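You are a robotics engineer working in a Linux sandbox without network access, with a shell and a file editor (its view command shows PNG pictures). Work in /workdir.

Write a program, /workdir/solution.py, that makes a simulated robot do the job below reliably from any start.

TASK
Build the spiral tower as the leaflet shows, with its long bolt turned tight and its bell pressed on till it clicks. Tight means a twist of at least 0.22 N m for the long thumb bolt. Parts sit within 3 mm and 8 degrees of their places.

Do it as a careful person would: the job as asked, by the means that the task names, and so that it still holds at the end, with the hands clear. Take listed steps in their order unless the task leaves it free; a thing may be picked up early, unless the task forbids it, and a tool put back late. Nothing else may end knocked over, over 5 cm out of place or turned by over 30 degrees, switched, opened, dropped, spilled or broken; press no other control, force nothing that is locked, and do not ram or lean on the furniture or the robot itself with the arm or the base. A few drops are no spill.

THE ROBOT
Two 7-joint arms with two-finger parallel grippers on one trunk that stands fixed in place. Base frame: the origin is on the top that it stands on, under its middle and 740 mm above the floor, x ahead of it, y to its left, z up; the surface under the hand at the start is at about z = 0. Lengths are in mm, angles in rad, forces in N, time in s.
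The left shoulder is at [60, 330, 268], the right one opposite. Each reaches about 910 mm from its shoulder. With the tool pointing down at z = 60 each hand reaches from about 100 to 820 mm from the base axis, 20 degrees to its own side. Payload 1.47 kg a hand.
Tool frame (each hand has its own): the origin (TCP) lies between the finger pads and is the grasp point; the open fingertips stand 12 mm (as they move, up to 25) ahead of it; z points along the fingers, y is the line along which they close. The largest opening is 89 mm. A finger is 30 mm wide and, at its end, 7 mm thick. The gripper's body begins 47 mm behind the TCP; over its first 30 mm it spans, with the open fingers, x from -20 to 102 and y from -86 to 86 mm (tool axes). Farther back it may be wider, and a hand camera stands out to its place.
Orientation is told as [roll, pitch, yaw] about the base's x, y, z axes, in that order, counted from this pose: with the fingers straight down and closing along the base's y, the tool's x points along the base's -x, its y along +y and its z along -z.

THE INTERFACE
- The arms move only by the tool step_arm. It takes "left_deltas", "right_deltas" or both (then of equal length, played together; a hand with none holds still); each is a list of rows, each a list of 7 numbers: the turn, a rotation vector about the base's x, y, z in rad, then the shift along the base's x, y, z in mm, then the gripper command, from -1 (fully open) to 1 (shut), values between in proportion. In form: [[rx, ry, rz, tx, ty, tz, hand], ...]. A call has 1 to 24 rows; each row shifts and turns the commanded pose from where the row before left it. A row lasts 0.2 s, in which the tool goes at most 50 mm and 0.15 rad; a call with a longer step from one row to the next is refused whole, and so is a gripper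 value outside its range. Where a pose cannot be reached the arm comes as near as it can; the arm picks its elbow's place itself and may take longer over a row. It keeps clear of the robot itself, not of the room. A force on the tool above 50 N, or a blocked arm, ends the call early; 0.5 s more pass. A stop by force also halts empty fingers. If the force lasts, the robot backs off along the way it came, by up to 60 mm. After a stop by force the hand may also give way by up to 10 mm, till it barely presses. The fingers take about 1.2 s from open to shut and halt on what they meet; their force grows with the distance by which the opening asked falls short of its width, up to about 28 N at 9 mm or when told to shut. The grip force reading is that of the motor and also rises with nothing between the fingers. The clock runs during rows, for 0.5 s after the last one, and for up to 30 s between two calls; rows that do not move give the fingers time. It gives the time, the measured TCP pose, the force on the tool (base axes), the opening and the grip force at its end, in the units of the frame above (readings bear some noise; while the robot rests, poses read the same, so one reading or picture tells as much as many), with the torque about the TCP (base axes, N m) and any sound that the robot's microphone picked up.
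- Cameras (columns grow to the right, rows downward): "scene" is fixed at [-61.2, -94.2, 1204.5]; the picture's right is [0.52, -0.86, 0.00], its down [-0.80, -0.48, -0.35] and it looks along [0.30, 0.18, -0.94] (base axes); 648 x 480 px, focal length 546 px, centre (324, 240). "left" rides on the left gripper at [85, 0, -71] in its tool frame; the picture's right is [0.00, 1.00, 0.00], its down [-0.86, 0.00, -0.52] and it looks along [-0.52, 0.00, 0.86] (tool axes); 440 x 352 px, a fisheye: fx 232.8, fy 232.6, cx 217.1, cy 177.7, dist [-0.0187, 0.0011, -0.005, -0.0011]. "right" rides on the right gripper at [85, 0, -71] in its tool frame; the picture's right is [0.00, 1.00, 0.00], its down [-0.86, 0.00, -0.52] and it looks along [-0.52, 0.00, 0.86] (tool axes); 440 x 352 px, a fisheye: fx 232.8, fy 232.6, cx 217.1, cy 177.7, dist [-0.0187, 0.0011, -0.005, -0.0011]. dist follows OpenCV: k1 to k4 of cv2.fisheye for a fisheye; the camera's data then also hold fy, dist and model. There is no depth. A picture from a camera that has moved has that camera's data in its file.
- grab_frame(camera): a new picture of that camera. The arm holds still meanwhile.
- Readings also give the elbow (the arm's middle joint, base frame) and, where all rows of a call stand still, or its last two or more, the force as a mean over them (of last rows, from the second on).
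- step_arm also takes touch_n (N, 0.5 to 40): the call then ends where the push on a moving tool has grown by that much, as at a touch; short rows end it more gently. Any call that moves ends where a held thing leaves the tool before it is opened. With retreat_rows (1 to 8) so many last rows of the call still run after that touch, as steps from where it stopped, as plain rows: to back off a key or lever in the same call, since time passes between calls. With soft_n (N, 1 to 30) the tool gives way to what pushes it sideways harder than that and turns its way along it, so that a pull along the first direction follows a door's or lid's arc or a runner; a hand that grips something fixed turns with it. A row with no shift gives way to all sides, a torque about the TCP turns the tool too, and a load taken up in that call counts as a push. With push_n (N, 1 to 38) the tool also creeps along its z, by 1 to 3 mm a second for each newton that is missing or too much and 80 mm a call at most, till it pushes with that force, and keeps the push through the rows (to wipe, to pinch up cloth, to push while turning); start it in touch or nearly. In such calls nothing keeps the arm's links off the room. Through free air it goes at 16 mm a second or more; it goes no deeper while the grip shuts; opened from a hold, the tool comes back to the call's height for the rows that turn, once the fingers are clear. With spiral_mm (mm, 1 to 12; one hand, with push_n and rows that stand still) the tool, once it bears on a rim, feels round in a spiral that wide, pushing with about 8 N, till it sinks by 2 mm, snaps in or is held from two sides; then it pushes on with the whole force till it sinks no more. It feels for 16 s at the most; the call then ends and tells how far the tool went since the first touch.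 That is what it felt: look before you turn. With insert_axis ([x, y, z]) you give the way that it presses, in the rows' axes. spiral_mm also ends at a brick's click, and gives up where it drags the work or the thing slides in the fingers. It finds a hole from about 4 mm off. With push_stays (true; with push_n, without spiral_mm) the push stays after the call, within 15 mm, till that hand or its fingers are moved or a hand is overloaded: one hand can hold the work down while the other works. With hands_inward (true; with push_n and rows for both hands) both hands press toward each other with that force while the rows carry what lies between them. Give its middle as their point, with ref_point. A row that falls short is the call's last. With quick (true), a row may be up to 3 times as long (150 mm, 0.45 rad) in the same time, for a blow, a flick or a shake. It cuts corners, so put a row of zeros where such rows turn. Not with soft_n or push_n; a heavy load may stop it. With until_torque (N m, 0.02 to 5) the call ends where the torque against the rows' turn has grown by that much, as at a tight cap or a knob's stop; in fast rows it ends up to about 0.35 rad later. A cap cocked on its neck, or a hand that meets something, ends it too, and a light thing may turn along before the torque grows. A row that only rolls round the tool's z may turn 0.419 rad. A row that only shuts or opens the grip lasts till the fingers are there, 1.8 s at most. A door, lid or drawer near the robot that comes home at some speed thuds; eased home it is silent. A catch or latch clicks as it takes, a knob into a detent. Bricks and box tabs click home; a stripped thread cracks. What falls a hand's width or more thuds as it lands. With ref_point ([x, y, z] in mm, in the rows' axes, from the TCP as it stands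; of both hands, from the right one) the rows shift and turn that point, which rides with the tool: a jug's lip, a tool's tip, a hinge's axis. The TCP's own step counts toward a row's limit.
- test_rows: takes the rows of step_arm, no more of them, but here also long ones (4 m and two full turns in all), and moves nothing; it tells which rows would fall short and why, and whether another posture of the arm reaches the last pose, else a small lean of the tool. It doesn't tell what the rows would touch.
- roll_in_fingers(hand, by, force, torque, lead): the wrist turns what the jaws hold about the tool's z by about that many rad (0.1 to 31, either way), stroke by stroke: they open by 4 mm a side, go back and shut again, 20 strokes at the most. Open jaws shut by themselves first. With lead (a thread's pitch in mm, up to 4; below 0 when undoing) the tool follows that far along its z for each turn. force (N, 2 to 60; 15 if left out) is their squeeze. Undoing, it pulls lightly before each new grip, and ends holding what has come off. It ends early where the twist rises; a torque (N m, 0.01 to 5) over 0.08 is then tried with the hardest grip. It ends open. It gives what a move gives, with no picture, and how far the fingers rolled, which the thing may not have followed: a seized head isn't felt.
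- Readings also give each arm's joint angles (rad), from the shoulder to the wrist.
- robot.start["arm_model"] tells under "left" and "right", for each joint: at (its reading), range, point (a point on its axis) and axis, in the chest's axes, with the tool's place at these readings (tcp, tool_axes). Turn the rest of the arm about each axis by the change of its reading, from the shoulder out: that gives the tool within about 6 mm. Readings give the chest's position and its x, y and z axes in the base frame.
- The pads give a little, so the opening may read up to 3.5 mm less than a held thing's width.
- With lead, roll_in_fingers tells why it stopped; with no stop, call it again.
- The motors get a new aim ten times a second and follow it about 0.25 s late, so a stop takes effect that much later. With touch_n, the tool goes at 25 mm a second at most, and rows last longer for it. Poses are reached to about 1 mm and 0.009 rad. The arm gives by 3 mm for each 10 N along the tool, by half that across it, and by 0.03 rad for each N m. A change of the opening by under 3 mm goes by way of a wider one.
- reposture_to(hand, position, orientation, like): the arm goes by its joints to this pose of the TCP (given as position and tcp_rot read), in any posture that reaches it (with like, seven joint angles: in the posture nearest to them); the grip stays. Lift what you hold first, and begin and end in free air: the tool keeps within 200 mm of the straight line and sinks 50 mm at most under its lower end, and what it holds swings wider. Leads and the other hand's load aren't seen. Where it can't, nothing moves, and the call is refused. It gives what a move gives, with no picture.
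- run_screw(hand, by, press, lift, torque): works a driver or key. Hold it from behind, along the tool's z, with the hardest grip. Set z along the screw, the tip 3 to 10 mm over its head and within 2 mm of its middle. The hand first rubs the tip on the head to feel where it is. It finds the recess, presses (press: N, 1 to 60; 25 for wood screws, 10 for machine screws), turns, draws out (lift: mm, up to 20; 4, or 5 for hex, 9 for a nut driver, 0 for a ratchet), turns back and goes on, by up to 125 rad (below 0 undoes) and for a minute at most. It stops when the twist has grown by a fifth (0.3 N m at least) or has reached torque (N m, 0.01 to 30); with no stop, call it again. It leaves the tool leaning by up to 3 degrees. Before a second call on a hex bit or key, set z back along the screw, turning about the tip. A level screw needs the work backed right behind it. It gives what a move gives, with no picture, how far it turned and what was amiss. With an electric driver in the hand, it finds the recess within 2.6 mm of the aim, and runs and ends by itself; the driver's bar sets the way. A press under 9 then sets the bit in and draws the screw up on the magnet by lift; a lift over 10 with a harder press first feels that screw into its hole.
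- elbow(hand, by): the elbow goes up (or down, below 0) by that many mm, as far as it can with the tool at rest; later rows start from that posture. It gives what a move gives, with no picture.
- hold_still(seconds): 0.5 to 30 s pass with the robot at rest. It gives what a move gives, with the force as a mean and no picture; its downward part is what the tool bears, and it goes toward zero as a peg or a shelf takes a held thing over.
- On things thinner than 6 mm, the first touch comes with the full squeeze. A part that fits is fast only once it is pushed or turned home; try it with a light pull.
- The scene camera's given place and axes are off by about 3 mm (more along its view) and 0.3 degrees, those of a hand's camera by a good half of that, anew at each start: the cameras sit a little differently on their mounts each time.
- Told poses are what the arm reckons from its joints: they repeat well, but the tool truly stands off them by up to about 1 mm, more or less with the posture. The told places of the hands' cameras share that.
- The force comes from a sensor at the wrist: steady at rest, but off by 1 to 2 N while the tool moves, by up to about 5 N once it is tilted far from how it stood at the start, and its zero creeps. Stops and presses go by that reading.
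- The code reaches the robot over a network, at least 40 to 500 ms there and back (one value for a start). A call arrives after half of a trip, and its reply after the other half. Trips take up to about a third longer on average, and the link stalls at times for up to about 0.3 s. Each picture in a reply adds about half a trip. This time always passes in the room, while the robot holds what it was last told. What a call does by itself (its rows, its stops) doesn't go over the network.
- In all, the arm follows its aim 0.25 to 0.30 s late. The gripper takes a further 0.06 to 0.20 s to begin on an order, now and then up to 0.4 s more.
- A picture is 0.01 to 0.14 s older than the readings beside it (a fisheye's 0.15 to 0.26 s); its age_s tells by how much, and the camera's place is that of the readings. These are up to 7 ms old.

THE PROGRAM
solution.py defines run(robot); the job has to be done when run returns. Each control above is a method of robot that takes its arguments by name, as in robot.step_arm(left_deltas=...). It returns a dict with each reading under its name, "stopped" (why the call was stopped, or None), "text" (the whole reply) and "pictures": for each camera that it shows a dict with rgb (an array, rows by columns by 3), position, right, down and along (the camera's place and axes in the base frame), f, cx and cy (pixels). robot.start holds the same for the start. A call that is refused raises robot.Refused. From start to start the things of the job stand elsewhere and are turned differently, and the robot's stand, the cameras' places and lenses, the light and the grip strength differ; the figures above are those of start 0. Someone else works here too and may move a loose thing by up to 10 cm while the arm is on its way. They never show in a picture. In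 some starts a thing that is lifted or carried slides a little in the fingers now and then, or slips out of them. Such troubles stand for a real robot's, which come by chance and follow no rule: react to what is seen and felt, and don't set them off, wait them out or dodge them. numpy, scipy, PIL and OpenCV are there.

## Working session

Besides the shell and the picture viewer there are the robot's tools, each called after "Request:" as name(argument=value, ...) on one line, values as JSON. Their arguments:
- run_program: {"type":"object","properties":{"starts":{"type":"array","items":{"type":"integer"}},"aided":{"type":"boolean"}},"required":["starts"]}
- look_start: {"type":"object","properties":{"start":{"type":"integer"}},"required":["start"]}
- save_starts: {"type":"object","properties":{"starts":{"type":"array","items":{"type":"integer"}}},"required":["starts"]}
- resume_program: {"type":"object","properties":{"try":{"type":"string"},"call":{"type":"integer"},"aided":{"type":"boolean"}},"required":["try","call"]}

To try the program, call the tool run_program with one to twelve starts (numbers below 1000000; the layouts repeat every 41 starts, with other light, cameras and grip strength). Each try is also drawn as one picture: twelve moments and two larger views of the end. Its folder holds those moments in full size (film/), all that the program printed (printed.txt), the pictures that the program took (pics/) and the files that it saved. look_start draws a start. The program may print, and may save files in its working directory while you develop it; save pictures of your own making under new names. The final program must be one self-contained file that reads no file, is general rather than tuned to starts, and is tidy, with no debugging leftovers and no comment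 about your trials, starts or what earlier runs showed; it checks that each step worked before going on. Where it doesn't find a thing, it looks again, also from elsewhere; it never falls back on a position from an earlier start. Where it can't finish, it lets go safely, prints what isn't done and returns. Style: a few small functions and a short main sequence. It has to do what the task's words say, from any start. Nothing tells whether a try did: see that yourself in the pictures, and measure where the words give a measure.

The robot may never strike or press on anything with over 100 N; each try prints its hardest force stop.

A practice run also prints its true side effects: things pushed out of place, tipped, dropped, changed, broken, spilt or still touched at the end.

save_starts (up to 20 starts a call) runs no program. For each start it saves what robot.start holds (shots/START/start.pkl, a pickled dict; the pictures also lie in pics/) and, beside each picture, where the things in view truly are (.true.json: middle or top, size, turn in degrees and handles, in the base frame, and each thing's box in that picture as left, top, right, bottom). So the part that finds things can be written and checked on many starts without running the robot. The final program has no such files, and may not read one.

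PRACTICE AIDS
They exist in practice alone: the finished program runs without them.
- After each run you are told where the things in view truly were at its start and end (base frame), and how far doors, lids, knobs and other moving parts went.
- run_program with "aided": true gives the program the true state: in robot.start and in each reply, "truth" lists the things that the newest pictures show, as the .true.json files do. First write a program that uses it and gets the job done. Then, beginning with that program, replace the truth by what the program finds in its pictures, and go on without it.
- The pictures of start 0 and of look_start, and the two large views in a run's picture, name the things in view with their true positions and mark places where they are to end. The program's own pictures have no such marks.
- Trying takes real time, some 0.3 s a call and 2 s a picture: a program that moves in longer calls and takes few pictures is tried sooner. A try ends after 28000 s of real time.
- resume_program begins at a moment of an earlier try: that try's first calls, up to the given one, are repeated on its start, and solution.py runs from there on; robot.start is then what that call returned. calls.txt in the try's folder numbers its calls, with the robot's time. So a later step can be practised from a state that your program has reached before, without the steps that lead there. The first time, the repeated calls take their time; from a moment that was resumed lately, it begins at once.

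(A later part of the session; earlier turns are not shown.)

View /workdir/tmp/k.png

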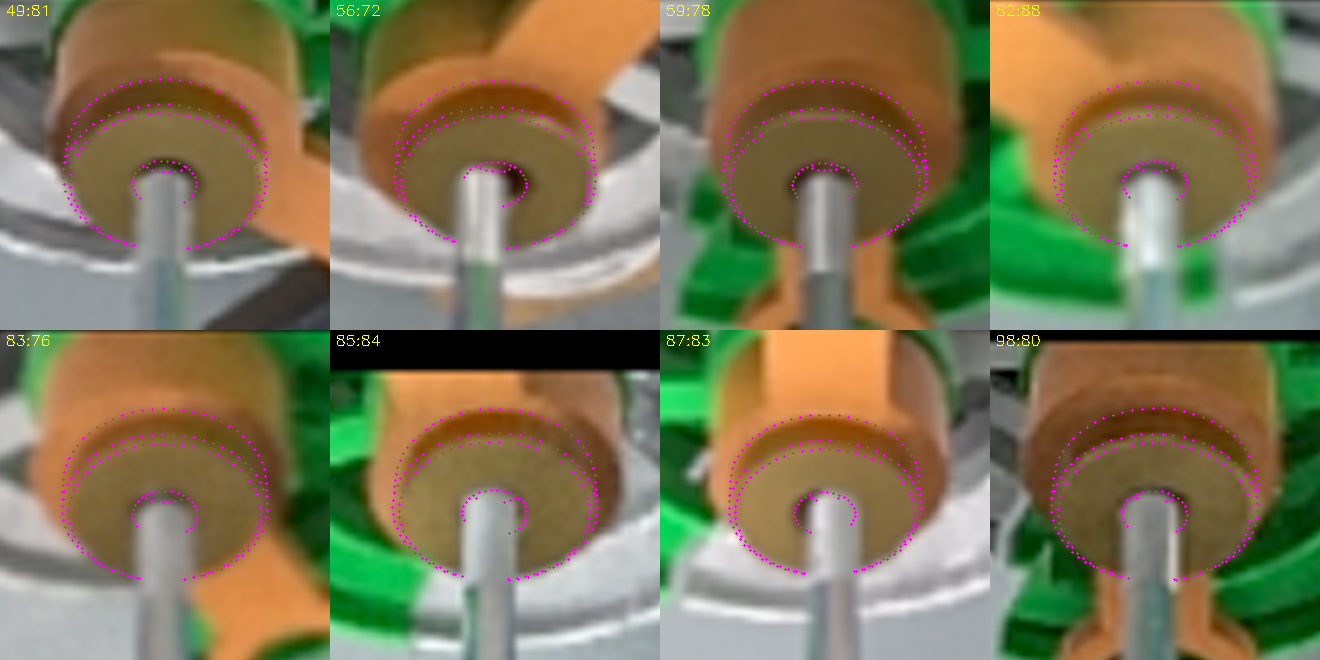

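```bash
cd /workdir && awk '/=== step 8 /{f=1} /=== step 10/{f=0} f' runs/030_start85/log.txt | cut -c1-170; awk '/=== step 15 /{f=1} /=== step 16/{f=0} f' runs/030_start59/log.txt | cut -c1-170
```

```text
313 573/733 === step 8 white ramp
313 573/734 plan right 5.75 True 22 [-0.   -0.   37.16] [-0.  0. -1.] [ 323.42 -189.03  105.77] 1.0
315 578/737 REFUSED reposture_to it found no way there; nothing moved
315 578/737 route True 0 1
316 581/739 REFUSED reposture_to it found no way there; nothing moved
316 581/739 NoWay right [ 439.5 -329.   199.9] [138.51 208.33 107.17] [ 0.  0. -1.] [ 0.01 -0.27 -0.01  2.41 -0.    1.    0.01] [ 1.43  0.38  0.    1.9  -0.    0.86  1.3 
316 581/740 plan right 5.75 True 22 [-0.   -0.   37.16] [-0.  0. -1.] [ 323.42 -189.03  105.77] 1.0
316 581/741 REFUSED reposture_to it found no way there; nothing moved
316 581/741 route True 0 1
317 584/742 REFUSED reposture_to it found no way there; nothing moved
317 584/742 NoWay right [ 440.7 -330.3  199.7] [138.51 208.33 107.17] [ 0.  0. -1.] [ 0.01 -0.27 -0.01  2.4  -0.    1.    0.  ] [ 1.43  0.38  0.    1.9  -0.    0.86 -1.84
317 584/743 plan right 5.96 True 22 [-0.   -0.   37.17] [-0.  0. -1.] [ 323.42 -189.03  105.77] 1.0
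317 584/744 REFUSED reposture_to it found no way there; nothing moved
317 584/744 route True 0 1
318 587/745 REFUSED reposture_to it found no way there; nothing moved
318 587/745 NoWay right [ 440.6 -330.3  199.7] [138.51 208.33 107.17] [ 0.  0. -1.] [ 0.01 -0.27 -0.01  2.4  -0.    1.    0.  ] [ 1.43  0.38  0.    1.9  -0.    0.86  0.25
318 587/746 plan right 8.4 True 22 [-0.   -0.   37.17] [-0.  0. -1.] [ 323.42 -189.03  105.77] 1.0
318 587/746 REFUSED reposture_to it found no way there; nothing moved
318 587/747 route True 0 1
319 589/748 REFUSED reposture_to it found no way there; nothing moved
319 589/748 NoWay right [ 440.6 -330.3  199.7] [138.51 208.33 107.17] [ 0.  0. -1.] [ 0.01 -0.27 -0.01  2.4  -0.    1.    0.  ] [ 1.43  0.38  0.    1.9  -0.    0.86  2.34
319 589/750 plan left 4.32 False 73.2 [-12.42 -14.13  22.52] [ 0.27 -0.32 -0.91] [347.05 -11.89   3.94] 1.0
324 599/758 locate white ramp [0.58 0.55 0.57 0.53] [139.34 207.62   0.01] [ 0.83 -0.71  0.01  0.    0.    0.01] #47
324 599/761 plan left 3.65 False 73.2 [-12.42 -14.13  22.51] [ 0.27 -0.32 -0.91] [347.15 -11.93   3.94] 1.0
328 609/767 down None [-0.07 -0.73 -0.53  0.    0.   -0.  ] [ 0.  -0.1 -0.5]
329 611/769 gripped 74.0
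331 612/772 locate white ramp [0.38 0.34 0.37 0.32] [136.33 205.27   0.01] [-3.01 -2.35 -0.    0.   -0.    0.12] #48
336 619/780 in hand 74.0 0.35 [-0.11  0.07  0.09  0.    0.   -0.  ] #49
338 625/785 lay stopped in row 6 (left hand): the force on the too [ 0.15 -0.03  0.96 -0.   -0.    0.  ]
340 628/788 plan right 3.12 True 22 [-0.    0.   37.16] [ 0.  0. -1.] [ 323.42 -189.03  105.77] 1.0
345 636/795 locate white ramp [0.63 0.65 0.6  0.64] [343.22  -8.81   5.91] [-3.93  3.12  1.98  0.01  0.02 -0.18] #50
345 636/796 plan right 3.1 True 22 [-0.   -0.01 37.49] [ 0. -0. -1.] [ 323.42 -189.03  105.77] 1.0
352 649/804 down None [ 0.13  0.13 -0.89  0.    0.01 -0.  ] [-0.5  0.1 -0.2]
353 650/805 gripped 22.0
355 651/809 locate white ramp [0.66 0.61 0.62 0.59] [344.82  -9.31   4.03] [ 1.6  -0.5  -1.89 -0.02 -0.02  0.01] #51
360 660/821 in hand 22.0 0.61 [ 0.3   0.39  0.89 -0.   -0.01 -0.  ] #52
360 660/822 base 0.79 393 [-0.43 -0.05 -0.06]
360 660/822 aim 0.68 543 [-0.04  0.45 -0.51] #53
365 669/837 insert [ 1.18  0.24  1.14  0.   -0.    0.  ] [-0.4  0.9  1.1]
369 673/845 base 0.78 463 [-0.07  0.21  0.06]
369 673/845 after [0.65 0.48 0.34] 0.65 [ 0.4   0.51  0.71 -0.01 -0.01  0.  ] #54
369 673/845 === step 9 green ramp
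369 673/846 plan right 3.16 True 22 [-0.   -0.   37.16] [ 0. -0. -1.] [ 322.91 -188.85  117.77] 1.0
375 683/854 locate green ramp [0.67 0.63 0.65 0.62] [ 281.6  -680.33    0.  ] [-0.22  0.81  0.   -0.    0.    0.02] #55
375 683/855 plan right 2.52 True 22 [-0.   -0.   37.17] [ 0.  0. -1.] [ 322.91 -188.85  117.77] 1.0
382 694/862 down None [-0.21  0.13  1.53  0.    0.    0.01] [-1.   0.4  1.9]
383 696/865 gripped 22.0
385 697/868 locate green ramp [0.51 0.47 0.49 0.46] [ 279.49 -679.99    0.01] [-2.11  0.33  0.   -0.    0.    0.03] #56
390 706/881 in hand 22.0 0.48 [ 0.01  0.01  0.8   0.01 -0.02 -0.01] #57
390 706/881 base 0.73 306 [ 0.47 -0.34  0.03]
390 706/881 aim 0.65 766 [-0.31  0.52 -0.46] #58
395 714/895 insert [0.19 1.03 5.65 0.01 0.01 0.  ] [-0.7  0.9  1.6]
396 731/966   > step_arm ['the right tool went since the first touch: [1.7, 0.8, -0.4]']
396 731/966 spiral [1.98 1.31 5.13 0.   0.01 0.01]
399 733/973 in hand 22.0 0.46 [-0.27 -0.01  0.14 -0.01 -0.   -0.  ] #59
399 733/973 base 0.72 311 [-0.15  0.04  0.06]
399 733/973 aim 0.62 731 [ 0.42 -0.06 -0.1 ] #60
401 738/982 insert [ 0.65  0.51  5.73  0.    0.01 -0.  ] [-0.8  0.   1.9]
402 755/1054   > step_arm ['the right tool went since the first touch: [1.9, 0.4, -0.2]']
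402 755/1054 spiral [ 2.71  0.59  5.4  -0.    0.    0.03]
405 758/1060 in hand 22.0 0.45 [ 0.1   0.09  0.12 -0.01  0.   -0.  ] #61
405 758/1060 base 0.72 307 [0.   0.15 0.1 ]
405 758/1060 aim 0.59 732 [ 0.04 -0.08 -0.4 ] #62
410 766/1075 insert [ 0.78  0.56  5.85 -0.    0.01  0.  ] [-1.1  0.1  2.6]
411 783/1149   > step_arm ['the right tool went since the first touch: [1.8, 0.7, -0.1]']
411 783/1149 spiral [ 2.18  1.22  5.55 -0.    0.01  0.  ]
412 784/1154 TROUBLE the green ramp does not go in
418 794/1169 in hand 22.0 0.45 [-0.1   0.2  -0.09 -0.01  0.01  0.  ] #63
420 799/1177 lay stopped in row 7 (right hand): the force on the to [ 0.38  0.82  1.72 -0.    0.   -0.  ]
422 802/1181 plan left 2.55 True 73.2 [-17.48  -6.36  19.57] [ 0.  0. -1.] [ 323.05 -189.05  117.77] 1.0
427 812/1191 locate green ramp [0.71 0.66 0.7  0.64] [382.71 -16.18   4.01] [ 2.25 -3.31  0.07  0.   -0.   -0.01] #64
427 812/1192 plan left 1.94 True 73.2 [-17.48  -6.36  19.57] [ 0. -0. -1.] [ 323.05 -189.05  117.77] 1.0
432 822/1200 down None [ 0.39  0.07 -0.79  0.01  0.    0.  ] [ 0.3 -0.5 -0.1]
433 824/1203 gripped 73.6
435 825/1207 locate green ramp [0.67 0.62 0.66 0.61] [382.34 -15.42   4.03] [-0.37  0.75  0.02 -0.   -0.    0.  ] #65
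440 832/1219 in hand 73.6 0.66 [ 0.07 -0.49  0.16 -0.01 -0.01 -0.  ] #66
440 832/1219 base 0.78 346 [ 0.68  0.25 -0.28]
440 832/1219 aim 0.57 640 [-0.26 -0.42 -0.36] #67
442 837/1234 insert [ 0.53 -1.46  0.28 -0.   -0.   -0.  ] [-1.2  2.7 10.4]
448 844/1253 base 0.77 349 [-0.4  -0.05 -0.  ]
448 844/1253 after [0.67 0.41 0.3 ] 0.67 [ 0.78 -0.4  -0.91  0.   -0.    0.02] #68
565 1108/1735 === step 15 funnel
565 1108/1737 plan right 1.98 True 48.5 [ 0.    0.   45.14] [ 0.  0. -1.] [ 180.58 -138.71  143.45] 1.0
571 1119/1745 locate funnel [0.85 0.8  0.83 0.78] [ 364.9  -365.91    4.  ] [-0.11 -0.77 -0.    0.   -0.   -0.02] #86
571 1119/1746 plan right 1.34 True 48.5 [ 0.    0.   45.14] [-0.  0. -1.] [ 180.58 -138.71  143.45] 1.0
577 1129/1752 down None [-0.4  -0.29 -0.84 -0.    0.   -0.  ] [-0.7 -0.1 -0.5]
578 1131/1753 gripped 48.7
580 1132/1755 locate funnel [0.76 0.7  0.74 0.69] [ 364.8  -365.83    4.  ] [-0.1   0.07 -0.    0.   -0.   -0.  ] #87
582 1138/1760   > reposture_to ['heard: thud', 'stopped (right hand): the held thing left the tool; the commanded pose is now the measured one']
582 1138/1760 TROUBLE stopped (right hand): the held thing left the tool; the commanded pose is now the measured one
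588 1149/1770 white [('funnel', 353, -313, 20, 49), ('funnel', 353, -312, 20, 27), ('funnel', 358, -326, 20, 17)]
600 1173/1808 examine funnel 6 0.85 340 [ 354.07 -314.11   19.75] [0. 0. 1.] #88
600 1173/1808 examine funnel 6 0.84 340 [ 354.07 -314.11   19.75] [0. 0. 1.] #89
600 1173/1808 examine funnel 6 0.76 341 [ 354.07 -314.11   19.75] [0. 0. 1.] #90
600 1173/1810 plan right 1.97 True 48.5 [-0.   -0.   45.14] [ 0. -0. -1.] [ 180.58 -138.71  143.45] 1.0
604 1196/1824 locate funnel [0.78 0.73 0.77 0.72] [ 354.14 -314.17    3.99] [ 0.14 -0.05  0.39  0.   -0.   -0.01] #91
604 1196/1825 plan right 1.59 True 48.5 [ 0.    0.   45.14] [-0. -0. -1.] [ 180.58 -138.71  143.45] 1.0
609 1206/1832 down None [ 0.16 -0.43  0.16  0.    0.    0.  ] [-0.6 -0.6 -0.2]
610 1208/1834 gripped 48.7
612 1209/1836 locate funnel [0.73 0.68 0.72 0.67] [ 353.69 -314.17    3.99] [-0.45 -0.    0.   -0.   -0.    0.01] #92
617 1217/1845 in hand 48.7 0.58 [-0.3   0.25  0.03 -0.    0.   -0.  ] #93
617 1217/1845 slid 0.58 [-1.33 -0.34  0.78 -0.01 -0.01  0.  ] #94
617 1217/1846 base 0.78 299 [-0.32  0.02  0.01]
617 1217/1846 aim 0.63 272 [0.56 0.08 0.17] #95
619 1221/1850 insert [-0.02  0.11  6.96  0.   -0.   -0.  ] [-0.5 -0.4 -0.3]
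620 1239/1929   > step_arm ['the right tool went since the first touch: [-3.6, -1.8, -0.3]']
620 1239/1929 spiral [-3.24 -2.21 -0.23 -0.01 -0.01 -0.01]
625 1244/1941 base 0.72 309 [-5.52 -2.27  1.18]
625 1244/1941 after [0.7  0.46 0.43] 0.7 [ 0.04  0.27 -0.52  0.    0.    0.  ] #96
```

Request:
run_program(starts=[212,258,304,348,390,432,465,517])

```text
start 212: the program ran to its end; ended at 1308 s after 619 calls; force stops 0; side effects: none; picture: runs/031_start212/film.png
truly, at the start (base frame, mm): spiral tower base middle [243.0, 134.0, 14.0], turned 8.0 degrees; foot drum middle [284.0, -141.0, 19.0], turned -121.0 degrees; catch cup middle [381.0, -403.0, 8.0], turned 86.0 degrees; run-out chute middle [198.0, -34.0, 17.0], turned 127.0 degrees; spiral ramp middle [442.0, 129.0, 11.0], turned -167.0 degrees; spiral ramp middle [366.0, 472.0, 15.0], turned -4.0 degrees; spiral ramp middle [365.0, -137.0, 15.0], turned 3.0 degrees; spiral ramp middle [463.0, 330.0, 15.0], turned -2.0 degrees; spiral ramp middle [463.0, 471.0, 15.0], turned 1.0 degrees; spiral ramp middle [155.0, 506.0, 11.0], turned -26.0 degrees; spiral ramp middle [295.0, 317.0, 15.0], turned -130.0 degrees; funnel bracket middle [405.0, -267.0, 15.0], turned -169.0 degrees; brass collar middle [480.0, -202.0, 8.0], turned -59.0 degrees; ball funnel middle [325.0, -239.0, 20.0], turned -87.0 degrees; bell post middle [486.0, -6.0, 22.0], turned -15.0 degrees; long thumb bolt middle [539.0, -299.0, 13.0], turned 65.0 degrees
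truly, at the end (base frame, mm): spiral tower base middle [241.0, 137.0, 14.0], turned 6.0 degrees; catch cup middle [304.0, 112.0, 30.0], turned 151.0 degrees; run-out chute middle [240.0, 105.0, 39.0], turned 6.0 degrees; spiral ramp middle [183.0, 144.0, 81.0], turned 6.0 degrees; spiral ramp middle [218.0, 148.0, 93.0], turned -174.0 degrees; spiral ramp middle [183.0, 144.0, 105.0], turned 6.0 degrees; spiral ramp middle [218.0, 148.0, 69.0], turned -174.0 degrees; spiral ramp middle [183.0, 144.0, 129.0], turned 6.0 degrees; spiral ramp middle [219.0, 148.0, 117.0], turned -174.0 degrees; spiral ramp middle [183.0, 144.0, 57.0], turned 6.0 degrees; funnel bracket middle [188.0, 164.0, 141.0], turned 6.0 degrees; ball funnel middle [174.0, 182.0, 160.0], turned -69.0 degrees; long thumb bolt middle [200.0, 146.0, 99.0], turned 173.0 degrees; brass bell middle [304.0, 111.0, 56.0], turned -54.0 degrees

start 258: the program ran to its end; ended at 1266 s after 645 calls; force stops 0; side effects: none; picture: runs/031_start258/film.png
truly, at the start (base frame, mm): spiral tower base middle [357.0, -172.0, 14.0], turned 3.0 degrees; foot drum middle [180.0, -183.0, 15.0], turned 125.0 degrees; catch cup middle [176.0, -404.0, 8.0], turned 31.0 degrees; run-out chute middle [160.0, -521.0, 17.0], turned -170.0 degrees; spiral ramp middle [179.0, 9.0, 14.0], turned -142.0 degrees; spiral ramp middle [338.0, 183.0, 15.0], turned -2.0 degrees; spiral ramp middle [297.0, -417.0, 15.0], turned -5.0 degrees; spiral ramp middle [440.0, 43.0, 15.0], turned 0.0 degrees; spiral ramp middle [500.0, 258.0, 14.0], turned 26.0 degrees; spiral ramp middle [227.0, 186.0, 15.0], turned 169.0 degrees; spiral ramp middle [343.0, 40.0, 15.0], turned -1.0 degrees; funnel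 bracket middle [320.0, -710.0, 11.0], turned -125.0 degrees; brass collar middle [473.0, -714.0, 4.0], turned 66.0 degrees; ball funnel middle [622.0, -529.0, 16.0], turned -48.0 degrees; bell post middle [451.0, -334.0, 22.0], turned 28.0 degrees; long thumb bolt middle [238.0, -545.0, 15.0], turned 133.0 degrees
truly, at the end (base frame, mm): spiral tower base middle [356.0, -172.0, 14.0], turned 3.0 degrees; foot drum middle [316.0, -162.0, 37.0], turned 123.0 degrees; catch cup middle [418.0, -201.0, 30.0], turned 56.0 degrees; run-out chute middle [354.0, -205.0, 39.0], turned 4.0 degrees; spiral ramp middle [299.0, -162.0, 105.0], turned 2.0 degrees; spiral ramp middle [334.0, -161.0, 93.0], turned -178.0 degrees; spiral ramp middle [298.0, -163.0, 81.0], turned 2.0 degrees; spiral ramp middle [334.0, -161.0, 69.0], turned -177.0 degrees; spiral ramp middle [299.0, -163.0, 129.0], turned 2.0 degrees; spiral ramp middle [334.0, -161.0, 117.0], turned -178.0 degrees; spiral ramp middle [298.0, -163.0, 57.0], turned 3.0 degrees; funnel bracket middle [304.0, -144.0, 141.0], turned 3.0 degrees; ball funnel middle [292.0, -124.0, 160.0], turned 16.0 degrees; bell post middle [418.0, -201.0, 36.0], turned -58.0 degrees; long thumb bolt middle [316.0, -162.0, 99.0], turned -127.0 degrees; brass bell middle [418.0, -201.0, 56.0], turned 152.0 degrees

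start 304: the program ran to its end; ended at 1410 s after 689 calls; force stops 0; side effects: none; picture: runs/031_start304/film.png
truly, at the start (base frame, mm): spiral tower base middle [320.0, -55.0, 14.0], turned -90.0 degrees; foot drum middle [178.0, -13.0, 15.0], turned -37.0 degrees; catch cup middle [268.0, -540.0, 8.0], turned -41.0 degrees; run-out chute middle [487.0, -530.0, 17.0], turned 16.0 degrees; spiral ramp middle [269.0, 178.0, 15.0], turned 2.0 degrees; spiral ramp middle [366.0, 322.0, 15.0], turned -4.0 degrees; spiral ramp middle [345.0, -399.0, 15.0], turned -119.0 degrees; spiral ramp middle [463.0, 180.0, 15.0], turned -2.0 degrees; spiral ramp middle [636.0, 299.0, 11.0], turned 25.0 degrees; spiral ramp middle [176.0, 310.0, 11.0], turned 16.0 degrees; spiral ramp middle [366.0, 180.0, 15.0], turned -3.0 degrees; funnel bracket middle [151.0, -264.0, 11.0], turned 82.0 degrees; brass collar middle [430.0, -592.0, 4.0], turned 78.0 degrees; ball funnel middle [465.0, 27.0, 16.0], turned 104.0 degrees; bell post middle [433.0, -131.0, 22.0], turned -174.0 degrees; long thumb bolt middle [543.0, -302.0, 13.0], turned -42.0 degrees
truly, at the end (base frame, mm): spiral tower base middle [321.0, -55.0, 14.0], turned -90.0 degrees; catch cup middle [289.0, -114.0, 30.0], turned 48.0 degrees; run-out chute middle [288.0, -50.0, 39.0], turned -90.0 degrees; spiral ramp middle [333.0, 3.0, 57.0], turned -90.0 degrees; spiral ramp middle [334.0, -32.0, 93.0], turned 90.0 degrees; spiral ramp middle [334.0, 3.0, 105.0], turned -90.0 degrees; spiral ramp middle [334.0, -32.0, 69.0], turned 90.0 degrees; spiral ramp middle [334.0, 3.0, 129.0], turned -90.0 degrees; spiral ramp middle [334.0, -33.0, 117.0], turned 90.0 degrees; spiral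 ramp middle [334.0, 3.0, 81.0], turned -90.0 degrees; funnel bracket middle [353.0, -4.0, 141.0], turned -90.0 degrees; ball funnel middle [373.0, 8.0, 160.0], turned 88.0 degrees; long thumb bolt middle [333.0, -14.0, 99.0], turned 141.0 degrees; brass bell middle [289.0, -115.0, 56.0], turned -70.0 degrees

start 348: the program ran to its end; ended at 1193 s after 705 calls; force stops 0; side effects: none; picture: runs/031_start348/film.png
truly, at the start (base frame, mm): spiral tower base middle [177.0, -166.0, 14.0], turned 1.0 degrees; foot drum middle [383.0, -472.0, 19.0], turned -111.0 degrees; catch cup middle [412.0, -623.0, 8.0], turned 164.0 degrees; run-out chute middle [308.0, -500.0, 21.0], turned -32.0 degrees; spiral ramp middle [175.0, 110.0, 11.0], turned -49.0 degrees; spiral ramp middle [357.0, 276.0, 15.0], turned -2.0 degrees; spiral ramp middle [377.0, -323.0, 15.0], turned -164.0 degrees; spiral ramp middle [380.0, 117.0, 15.0], turned -33.0 degrees; spiral ramp middle [454.0, 278.0, 15.0], turned 3.0 degrees; spiral ramp middle [260.0, 271.0, 15.0], turned 2.0 degrees; spiral ramp middle [439.0, -37.0, 11.0], turned 168.0 degrees; funnel bracket middle [558.0, -451.0, 11.0], turned -26.0 degrees; brass collar middle [546.0, -363.0, 4.0], turned -124.0 degrees; ball funnel middle [445.0, -163.0, 16.0], turned 67.0 degrees; bell post middle [367.0, -118.0, 22.0], turned 86.0 degrees; long thumb bolt middle [286.0, -583.0, 14.0], turned 23.0 degrees
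truly, at the end (base frame, mm): spiral tower base middle [176.0, -166.0, 14.0], turned 1.0 degrees; catch cup middle [237.0, -198.0, 30.0], turned 149.0 degrees; run-out chute middle [172.0, -198.0, 39.0], turned 0.0 degrees; spiral ramp middle [119.0, -154.0, 81.0], turned 1.0 degrees; spiral ramp middle [154.0, -153.0, 117.0], turned -179.0 degrees; spiral ramp middle [119.0, -154.0, 57.0], turned 1.0 degrees; spiral ramp middle [154.0, -154.0, 69.0], turned -179.0 degrees; spiral ramp middle [119.0, -154.0, 129.0], turned 1.0 degrees; spiral ramp middle [154.0, -153.0, 93.0], turned -179.0 degrees; spiral ramp middle [119.0, -153.0, 105.0], turned 1.0 degrees; funnel bracket middle [126.0, -135.0, 141.0], turned 0.0 degrees; ball funnel middle [114.0, -115.0, 160.0], turned 64.0 degrees; long thumb bolt middle [136.0, -153.0, 99.0], turned -172.0 degrees; brass bell middle [237.0, -197.0, 56.0], turned 54.0 degrees

start 390: the program ran to its end; ended at 1194 s after 598 calls; force stops 0; side effects: none; picture: runs/031_start390/film.png
truly, at the start (base frame, mm): spiral tower base middle [193.0, -45.0, 14.0], turned 23.0 degrees; foot drum middle [441.0, -65.0, 15.0], turned -104.0 degrees; catch cup middle [290.0, -453.0, 12.0], turned 180.0 degrees; run-out chute middle [267.0, -301.0, 21.0], turned -13.0 degrees; spiral ramp middle [174.0, 172.0, 11.0], turned -42.0 degrees; spiral ramp middle [334.0, 346.0, 15.0], turned 98.0 degrees; spiral ramp middle [356.0, -291.0, 15.0], turned 2.0 degrees; spiral ramp middle [355.0, 179.0, 15.0], turned 92.0 degrees; spiral ramp middle [470.0, 316.0, 15.0], turned -151.0 degrees; spiral ramp middle [195.0, 284.0, 15.0], turned 137.0 degrees; spiral ramp middle [390.0, 36.0, 11.0], turned 12.0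 degrees; funnel bracket middle [426.0, -153.0, 11.0], turned 58.0 degrees; brass collar middle [255.0, -591.0, 4.0], turned -94.0 degrees; ball funnel middle [550.0, -395.0, 16.0], turned -81.0 degrees; bell post middle [292.0, -244.0, 26.0], turned -108.0 degrees; long thumb bolt middle [261.0, -363.0, 11.0], turned -106.0 degrees
truly, at the end (base frame, mm): spiral tower base middle [192.0, -46.0, 14.0], turned 23.0 degrees; foot drum middle [150.0, -49.0, 37.0], turned -157.0 degrees; catch cup middle [259.0, -51.0, 30.0], turned -96.0 degrees; run-out chute middle [200.0, -77.0, 39.0], turned 23.0 degrees; spiral ramp middle [134.0, -56.0, 81.0], turned 22.0 degrees; spiral ramp middle [167.0, -42.0, 117.0], turned -158.0 degrees; spiral ramp middle [134.0, -56.0, 105.0], turned 22.0 degrees; spiral ramp middle [167.0, -42.0, 69.0], turned -158.0 degrees; spiral ramp middle [134.0, -55.0, 129.0], turned 22.0 degrees; spiral ramp middle [167.0, -42.0, 93.0], turned -158.0 degrees; spiral ramp middle [134.0, -56.0, 57.0], turned 23.0 degrees; funnel bracket middle [133.0, -35.0, 141.0], turned 22.0 degrees; brass collar middle [150.0, -49.0, 156.0], turned 30.0 degrees; ball funnel middle [115.0, -21.0, 160.0], turned -60.0 degrees; bell post middle [260.0, -52.0, 36.0], turned -56.0 degrees; long thumb bolt middle [150.0, -49.0, 99.0], turned -96.0 degrees

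start 432: the program ran to its end; ended at 1024 s after 583 calls; force stops 0; side effects: none; picture: runs/031_start432/film.png
truly, at the start (base frame, mm): spiral tower base middle [392.0, 97.0, 14.0], turned -81.0 degrees; foot drum middle [176.0, -124.0, 15.0], turned 59.0 degrees; catch cup middle [460.0, -431.0, 8.0], turned -146.0 degrees; run-out chute middle [251.0, 15.0, 17.0], turned -59.0 degrees; spiral ramp middle [268.0, 361.0, 15.0], turned -127.0 degrees; spiral ramp middle [352.0, 496.0, 15.0], turned -9.0 degrees; spiral ramp middle [360.0, -161.0, 15.0], turned -97.0 degrees; spiral ramp middle [191.0, 134.0, 11.0], turned 86.0 degrees; spiral ramp middle [449.0, 487.0, 15.0], turned -4.0 degrees; spiral ramp middle [256.0, 503.0, 15.0], turned -5.0 degrees; spiral ramp middle [418.0, 353.0, 15.0], turned -175.0 degrees; funnel bracket middle [314.0, -400.0, 11.0], turned -76.0 degrees; brass collar middle [197.0, -307.0, 4.0], turned -157.0 degrees; ball funnel middle [388.0, -286.0, 20.0], turned -42.0 degrees; bell post middle [249.0, -46.0, 22.0], turned 27.0 degrees; long thumb bolt middle [531.0, -260.0, 12.0], turned -118.0 degrees
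truly, at the end (base frame, mm): spiral tower base middle [393.0, 98.0, 14.0], turned -80.0 degrees; catch cup middle [372.0, 34.0, 30.0], turned -76.0 degrees; run-out chute middle [361.0, 97.0, 39.0], turned -81.0 degrees; spiral ramp middle [395.0, 157.0, 105.0], turned -80.0 degrees; spiral ramp middle [401.0, 122.0, 93.0], turned 100.0 degrees; spiral ramp middle [395.0, 157.0, 81.0], turned -80.0 degrees; spiral ramp middle [401.0, 122.0, 69.0], turned 100.0 degrees; spiral ramp middle [395.0, 157.0, 129.0], turned -80.0 degrees; spiral ramp middle [401.0, 122.0, 117.0], turned 100.0 degrees; spiral ramp middle [396.0, 157.0, 57.0], turned -80.0 degrees; funnel bracket middle [415.0, 154.0, 141.0], turned -80.0 degrees; brass collar middle [398.0, 140.0, 156.0], turned -102.0 degrees; ball funnel middle [432.0, 169.0, 160.0], turned -73.0 degrees; long thumb bolt middle [399.0, 140.0, 99.0], turned -118.0 degrees; brass bell middle [371.0, 34.0, 56.0], turned 109.0 degrees

start 465: the program ran to its end; ended at 1106 s after 591 calls; force stops 0; side effects: none; picture: runs/031_start465/film.png
truly, at the start (base frame, mm): spiral tower base middle [276.0, 157.0, 14.0], turned -83.0 degrees; foot drum middle [241.0, -57.0, 19.0], turned 23.0 degrees; catch cup middle [118.0, 33.0, 8.0], turned 43.0 degrees; run-out chute middle [558.0, -269.0, 17.0], turned -46.0 degrees; spiral ramp middle [204.0, 369.0, 15.0], turned 3.0 degrees; spiral ramp middle [338.0, 570.0, 16.0], turned -42.0 degrees; spiral ramp middle [267.0, -387.0, 11.0], turned 75.0 degrees; spiral ramp middle [398.0, 372.0, 15.0], turned -1.0 degrees; spiral ramp middle [549.0, 517.0, 11.0], turned -152.0 degrees; spiral ramp middle [179.0, 551.0, 16.0], turned 9.0 degrees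; spiral ramp middle [301.0, 372.0, 15.0], turned -2.0 degrees; funnel bracket middle [221.0, -150.0, 15.0], turned 8.0 degrees; brass collar middle [431.0, -255.0, 8.0], turned -93.0 degrees; ball funnel middle [421.0, 167.0, 16.0], turned -65.0 degrees; bell post middle [192.0, -272.0, 26.0], turned -58.0 degrees; long thumb bolt middle [579.0, -185.0, 9.0], turned 99.0 degrees
truly, at the end (base frame, mm): spiral tower base middle [277.0, 157.0, 14.0], turned -80.0 degrees; foot drum middle [284.0, 199.0, 37.0], turned 39.0 degrees; catch cup middle [256.0, 93.0, 30.0], turned 69.0 degrees; run-out chute middle [245.0, 156.0, 39.0], turned -80.0 degrees; spiral ramp middle [281.0, 217.0, 81.0], turned -81.0 degrees; spiral ramp middle [287.0, 182.0, 117.0], turned 99.0 degrees; spiral ramp middle [281.0, 217.0, 129.0], turned -81.0 degrees; spiral ramp middle [287.0, 182.0, 69.0], turned 99.0 degrees; spiral ramp middle [281.0, 217.0, 105.0], turned -81.0 degrees; spiral ramp middle [287.0, 182.0, 93.0], turned 99.0 degrees; spiral ramp middle [281.0, 217.0, 57.0], turned -81.0 degrees; funnel bracket middle [301.0, 214.0, 141.0], turned -81.0 degrees; brass collar middle [284.0, 199.0, 156.0], turned -43.0 degrees; ball funnel middle [318.0, 227.0, 160.0], turned -86.0 degrees; long thumb bolt middle [283.0, 199.0, 99.0], turned 85.0 degrees; brass bell middle [256.0, 93.0, 56.0], turned 62.0 degrees

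start 517: the program ran to its end; ended at 710 s after 308 calls; force stops 0; side effects: none; picture: runs/031_start517/film.png
truly, at the start (base frame, mm): spiral tower base middle [298.0, 76.0, 14.0], turned -166.0 degrees; foot drum middle [192.0, -285.0, 15.0], turned 149.0 degrees; catch cup middle [270.0, -479.0, 8.0], turned 147.0 degrees; run-out chute middle [477.0, -29.0, 17.0], turned 30.0 degrees; spiral ramp middle [248.0, 292.0, 15.0], turned 97.0 degrees; spiral ramp middle [344.0, 446.0, 15.0], turned 2.0 degrees; spiral ramp middle [333.0, -144.0, 16.0], turned -73.0 degrees; spiral ramp middle [455.0, 314.0, 15.0], turned 4.0 degrees; spiral ramp middle [441.0, 455.0, 15.0], turned 7.0 degrees; spiral ramp middle [170.0, 436.0, 12.0], turned -74.0 degrees; spiral ramp middle [359.0, 305.0, 15.0], turned 3.0 degrees; funnel bracket middle [295.0, -354.0, 15.0], turned -59.0 degrees; brass collar middle [425.0, -387.0, 8.0], turned 163.0 degrees; ball funnel middle [475.0, 44.0, 16.0], turned 97.0 degrees; bell post middle [628.0, -274.0, 22.0], turned -68.0 degrees; long thumb bolt middle [403.0, -264.0, 13.0], turned -66.0 degrees
truly, at the end (base frame, mm): spiral tower base middle [298.0, 76.0, 14.0], turned -166.0 degrees; foot drum middle [340.0, 73.0, 37.0], turned 134.0 degrees; catch cup middle [231.0, 92.0, 30.0], turned -112.0 degrees; run-out chute middle [477.0, -27.0, 10.0], turned 77.0 degrees; spiral ramp middle [248.0, 292.0, 15.0], turned 97.0 degrees; spiral ramp middle [344.0, 446.0, 15.0], turned 2.0 degrees; spiral ramp middle [333.0, -144.0, 16.0], turned -73.0 degrees; spiral ramp middle [455.0, 314.0, 15.0], turned 4.0 degrees; spiral ramp middle [441.0, 455.0, 15.0], turned 7.0 degrees; spiral ramp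 middle [170.0, 436.0, 12.0], turned -74.0 degrees; spiral ramp middle [359.0, 305.0, 15.0], turned 3.0 degrees; funnel bracket middle [295.0, -354.0, 15.0], turned -59.0 degrees; brass collar middle [425.0, -387.0, 8.0], turned 163.0 degrees; ball funnel middle [475.0, 44.0, 16.0], turned 97.0 degrees; bell post middle [628.0, -274.0, 22.0], turned -68.0 degrees; long thumb bolt middle [403.0, -264.0, 13.0], turned -66.0 degrees
FAILED step 2 Trouble('no grip suits the chute')
```

```bash
cd /workdir; awk '/=== step 2 /{f=1} f' runs/031_start517/log.txt | cut -c1-190 | head -90; N=12 ./tr 031 | grep -v "spiral\|REFUSED" | cut -c1-150; grep -h " thread " runs/031*/log.txt | cut -c1-100
```

```text
112 204/253 === step 2 chute
112 204/254 plan left 1.62 True 21 [-3.    0.   39.98] [ 0.  0. -1.] [294.22 107.8   22.07] 1.0
118 214/261 locate chute [0.66 0.6  0.53 0.47 0.63 0.57] [477.1  -28.88   0.  ] [ 0.07 -0.08  0.    0.   -0.    0.01] #11
118 214/261 plan left 0.94 True 21 [-3.   -0.   39.98] [-0. -0. -1.] [294.22 107.8   22.07] 1.0
125 225/267 down None [-0.01 -0.   -0.78 -0.    0.    0.  ] [-0.2  0.   0.1]
126 226/268 gripped 20.8
128 227/271 locate chute [0.53 0.48 0.36 0.32 0.5  0.45] [477.34 -29.34  -0.  ] [ 0.24 -0.46 -0.01  0.   -0.    0.  ] #12
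130 230/273   > reposture_to ['stopped (left hand): the held thing left the tool; the commanded pose is now the measured one']
130 230/273   swing left [297. 108. 129.] dt 1.1 dq [-0.08  0.71  0.04 -0.83 -0.02  0.13 -2.86]
130 230/273 TROUBLE stopped (left hand): the held thing left the tool; the commanded pose is now the measured one
132 234/276 REFUSED reposture_to it found no way there; nothing moved
132 234/276 route True 0 1
138 245/285 orange [('chute', 476, -27, 10, 34), ('chute', 475, -28, 10, 33), ('chute', 471, -23, 17, 14), ('chute', 480, -24, 24, 11)]
152 275/326 examine chute 16 0.6 395 [476.5  -27.55  10.1 ] [-0.97  0.24 -0.03] #13
152 275/326 examine chute 16 0.66 340 [476.5  -27.55  10.1 ] [-0.97  0.24 -0.03] #14
152 275/326 examine chute 16 0.5 392 [476.5  -27.55  10.1 ] [-0.97  0.24 -0.03] #15
152 275/326 TROUBLE no grip suits the chute
155 297/339 orange [('chute', 476, -27, 10, 34), ('chute', 475, -28, 10, 32), ('chute', 470, -26, 16, 12), ('chute', 479, -27, 24, 9)]
169 326/380 examine chute 16 0.6 395 [476.57 -26.99  10.06] [-0.97  0.24 -0.03] #16
169 326/380 examine chute 16 0.63 340 [476.57 -26.99  10.06] [-0.97  0.24 -0.03] #17
169 326/380 examine chute 16 0.51 392 [476.57 -26.99  10.06] [-0.97  0.24 -0.03] #18
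169 326/381 TROUBLE no grip suits the chute
172 348/394 orange [('chute', 476, -27, 10, 35), ('chute', 475, -28, 10, 32), ('chute', 470, -26, 16, 12), ('chute', 479, -24, 24, 11)]
186 376/433 examine chute 16 0.59 395 [476.21 -27.92   9.84] [-0.97  0.23 -0.01] #19
186 376/433 examine chute 16 0.64 341 [476.21 -27.92   9.84] [-0.97  0.23 -0.01] #20
186 376/433 examine chute 16 0.5 393 [476.21 -27.92   9.84] [-0.97  0.23 -0.01] #21
186 376/433 TROUBLE no grip suits the chute
189 397/445 orange [('chute', 476, -27, 10, 34), ('chute', 475, -28, 10, 33), ('chute', 470, -26, 16, 13), ('chute', 479, -24, 24, 11)]
203 426/488 examine chute 16 0.59 392 [476.65 -27.44  11.05] [-0.97  0.23  0.01] #22
203 426/488 examine chute 16 0.67 341 [476.65 -27.44  11.05] [-0.97  0.23  0.01] #23
203 426/488 examine chute 16 0.52 395 [476.65 -27.44  11.05] [-0.97  0.23  0.01] #24
203 426/488 TROUBLE no grip suits the chute
206 444/502 orange [('chute', 476, -27, 10, 34), ('chute', 475, -28, 10, 32), ('chute', 470, -25, 17, 13), ('chute', 480, -24, 24, 10)]
220 473/542 examine chute 16 0.6 392 [476.77 -27.37  10.69] [-0.97  0.24 -0.  ] #25
220 473/542 examine chute 16 0.68 341 [476.77 -27.37  10.69] [-0.97  0.24 -0.  ] #26
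220 473/542 examine chute 16 0.52 391 [476.77 -27.37  10.69] [-0.97  0.24 -0.  ] #27
220 473/543 TROUBLE no grip suits the chute
223 491/554 orange [('chute', 476, -27, 10, 34), ('chute', 475, -28, 10, 32), ('chute', 470, -26, 16, 12), ('chute', 480, -23, 24, 10)]
237 519/597 examine chute 16 0.59 395 [476.55 -27.03   9.66] [-0.97  0.24 -0.03] #28
237 519/597 examine chute 16 0.61 319 [476.55 -27.03   9.66] [-0.97  0.24 -0.03] #29
237 519/597 examine chute 16 0.52 392 [476.55 -27.03   9.66] [-0.97  0.24 -0.03] #30
237 519/597 TROUBLE no grip suits the chute
240 540/610 orange [('chute', 476, -27, 10, 34), ('chute', 475, -28, 10, 32), ('chute', 471, -23, 17, 13), ('chute', 480, -24, 24, 11)]
253 568/647 examine chute 16 0.6 394 [476.64 -27.39  10.5 ] [-0.97  0.24 -0.02] #31
253 568/647 examine chute 16 0.67 339 [476.64 -27.39  10.5 ] [-0.97  0.24 -0.02] #32
253 568/647 examine chute 16 0.51 391 [476.64 -27.39  10.5 ] [-0.97  0.24 -0.02] #33
253 568/647 TROUBLE no grip suits the chute
256 586/659 orange [('chute', 476, -27, 10, 34), ('chute', 475, -28, 10, 33), ('chute', 474, -26, 24, 15), ('chute', 471, -26, 16, 13)]
270 614/696 examine chute 16 0.59 392 [476.61 -27.49  10.33] [-0.97  0.24  0.  ] #34
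270 614/696 examine chute 16 0.66 341 [476.61 -27.49  10.33] [-0.97  0.24  0.  ] #35
270 614/696 examine chute 16 0.53 391 [476.61 -27.49  10.33] [-0.97  0.24  0.  ] #36
270 614/696 TROUBLE no grip suits the chute
273 632/709 orange [('chute', 476, -27, 10, 34), ('chute', 475, -28, 10, 32), ('chute', 470, -26, 16, 13), ('chute', 479, -24, 24, 11)]
287 660/754 examine chute 16 0.6 394 [476.63 -27.39  10.22] [-0.97  0.24 -0.01] #37
287 660/754 examine chute 16 0.67 341 [476.63 -27.39  10.22] [-0.97  0.24 -0.01] #38
287 660/754 examine chute 16 0.51 392 [476.63 -27.39  10.22] [-0.97  0.24 -0.01] #39
287 660/754 TROUBLE no grip suits the chute
287 660/754 Traceback (most recent call last):
  File "solution.py", line 1872, in run
    _S['cap'] = (_S['t'] or robot.start['time_s']) + 1100; _save(b, i); attempt(b, *_TODO[i])
                                                                        ~~~~~~~^^^^^^^^^^^^^^
  File "solution.py", line 1787, in attempt
    return action(bench, *arguments)
  File "solution.py", line 1738, in complete
    fit(bench, bench.open_steps()[0])
    ~~~^^^^^^^^^^^^^^^^^^^^^^^^^^^^^^
  File "solution.py", line 1717, in fit
    move = fetch(bench, part, step.place)
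  File "solution.py", line 1513, in fetch
    raise Trouble("no grip suits the " + part.kind.name)
<run_path>.Trouble: no grip suits the chute

287 660/754 === step 99 end
290 682/769 orbit #40
293 686/773 orbit #41
297 694/780 orbit #42
301 702/787 orbit #43
305 709/793 orbit #44
-- 031_start212
  s2 125 253s the fingers missed the chute
-- 031_start258
  s3 190 329s the fingers met something at the green ramp
  s9 384 681s stopped in row 4 (left hand): the held thing left the tool; the commande
-- 031_start304
  s6 233 419s the fingers missed the white ramp
  s10 395 735s the funnel bracket has slid in the fingers
  s12 508 933s the thumb bolt has slid in the fingers
  s12 534 977s the fingers missed the thumb bolt
-- 031_start348
  s2 193 316s there is no clear way
  s7 381 580s there is no clear way
-- 031_start390
  s12 428 737s stopped in row 3 (right hand): the held thing left the tool; the command
-- 031_start432
-- 031_start465
  s12 449 729s there is no clear way
-- 031_start517
  s2 130 230s stopped (left hand): the held thing left the tool; the commanded pose is
  s2 152 275s no grip suits the chute
508 972/1159 thread [-0.9  -0.27  6.5   0.    0.   -0.  ] [-3.8 -2.1  2.7]
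539 950/1300 thread [ 0.45  0.78  6.91 -0.   -0.   -0.  ] [0.8 2.5 0. ]
579 1074/1314 thread [ 0.1  -1.08  7.8   0.   -0.   -0.01] [ 0.2 -2.3 -0.2]
591 880/1081 thread [-1.91  0.86  6.91  0.    0.01  0.  ] [0.7 2.2 0.7]
498 873/1064 thread [ 2.16 -0.68  7.1   0.   -0.    0.01] [ 3.3 -2.3 -1.8]
460 678/910 thread [ 2.26 -0.28  7.58  0.    0.    0.  ] [ 5.9  0.  -2.9]
489 794/1015 thread [-0.24 -0.65  7.76 -0.    0.    0.  ] [ 0.  -0.3  0.4]
```

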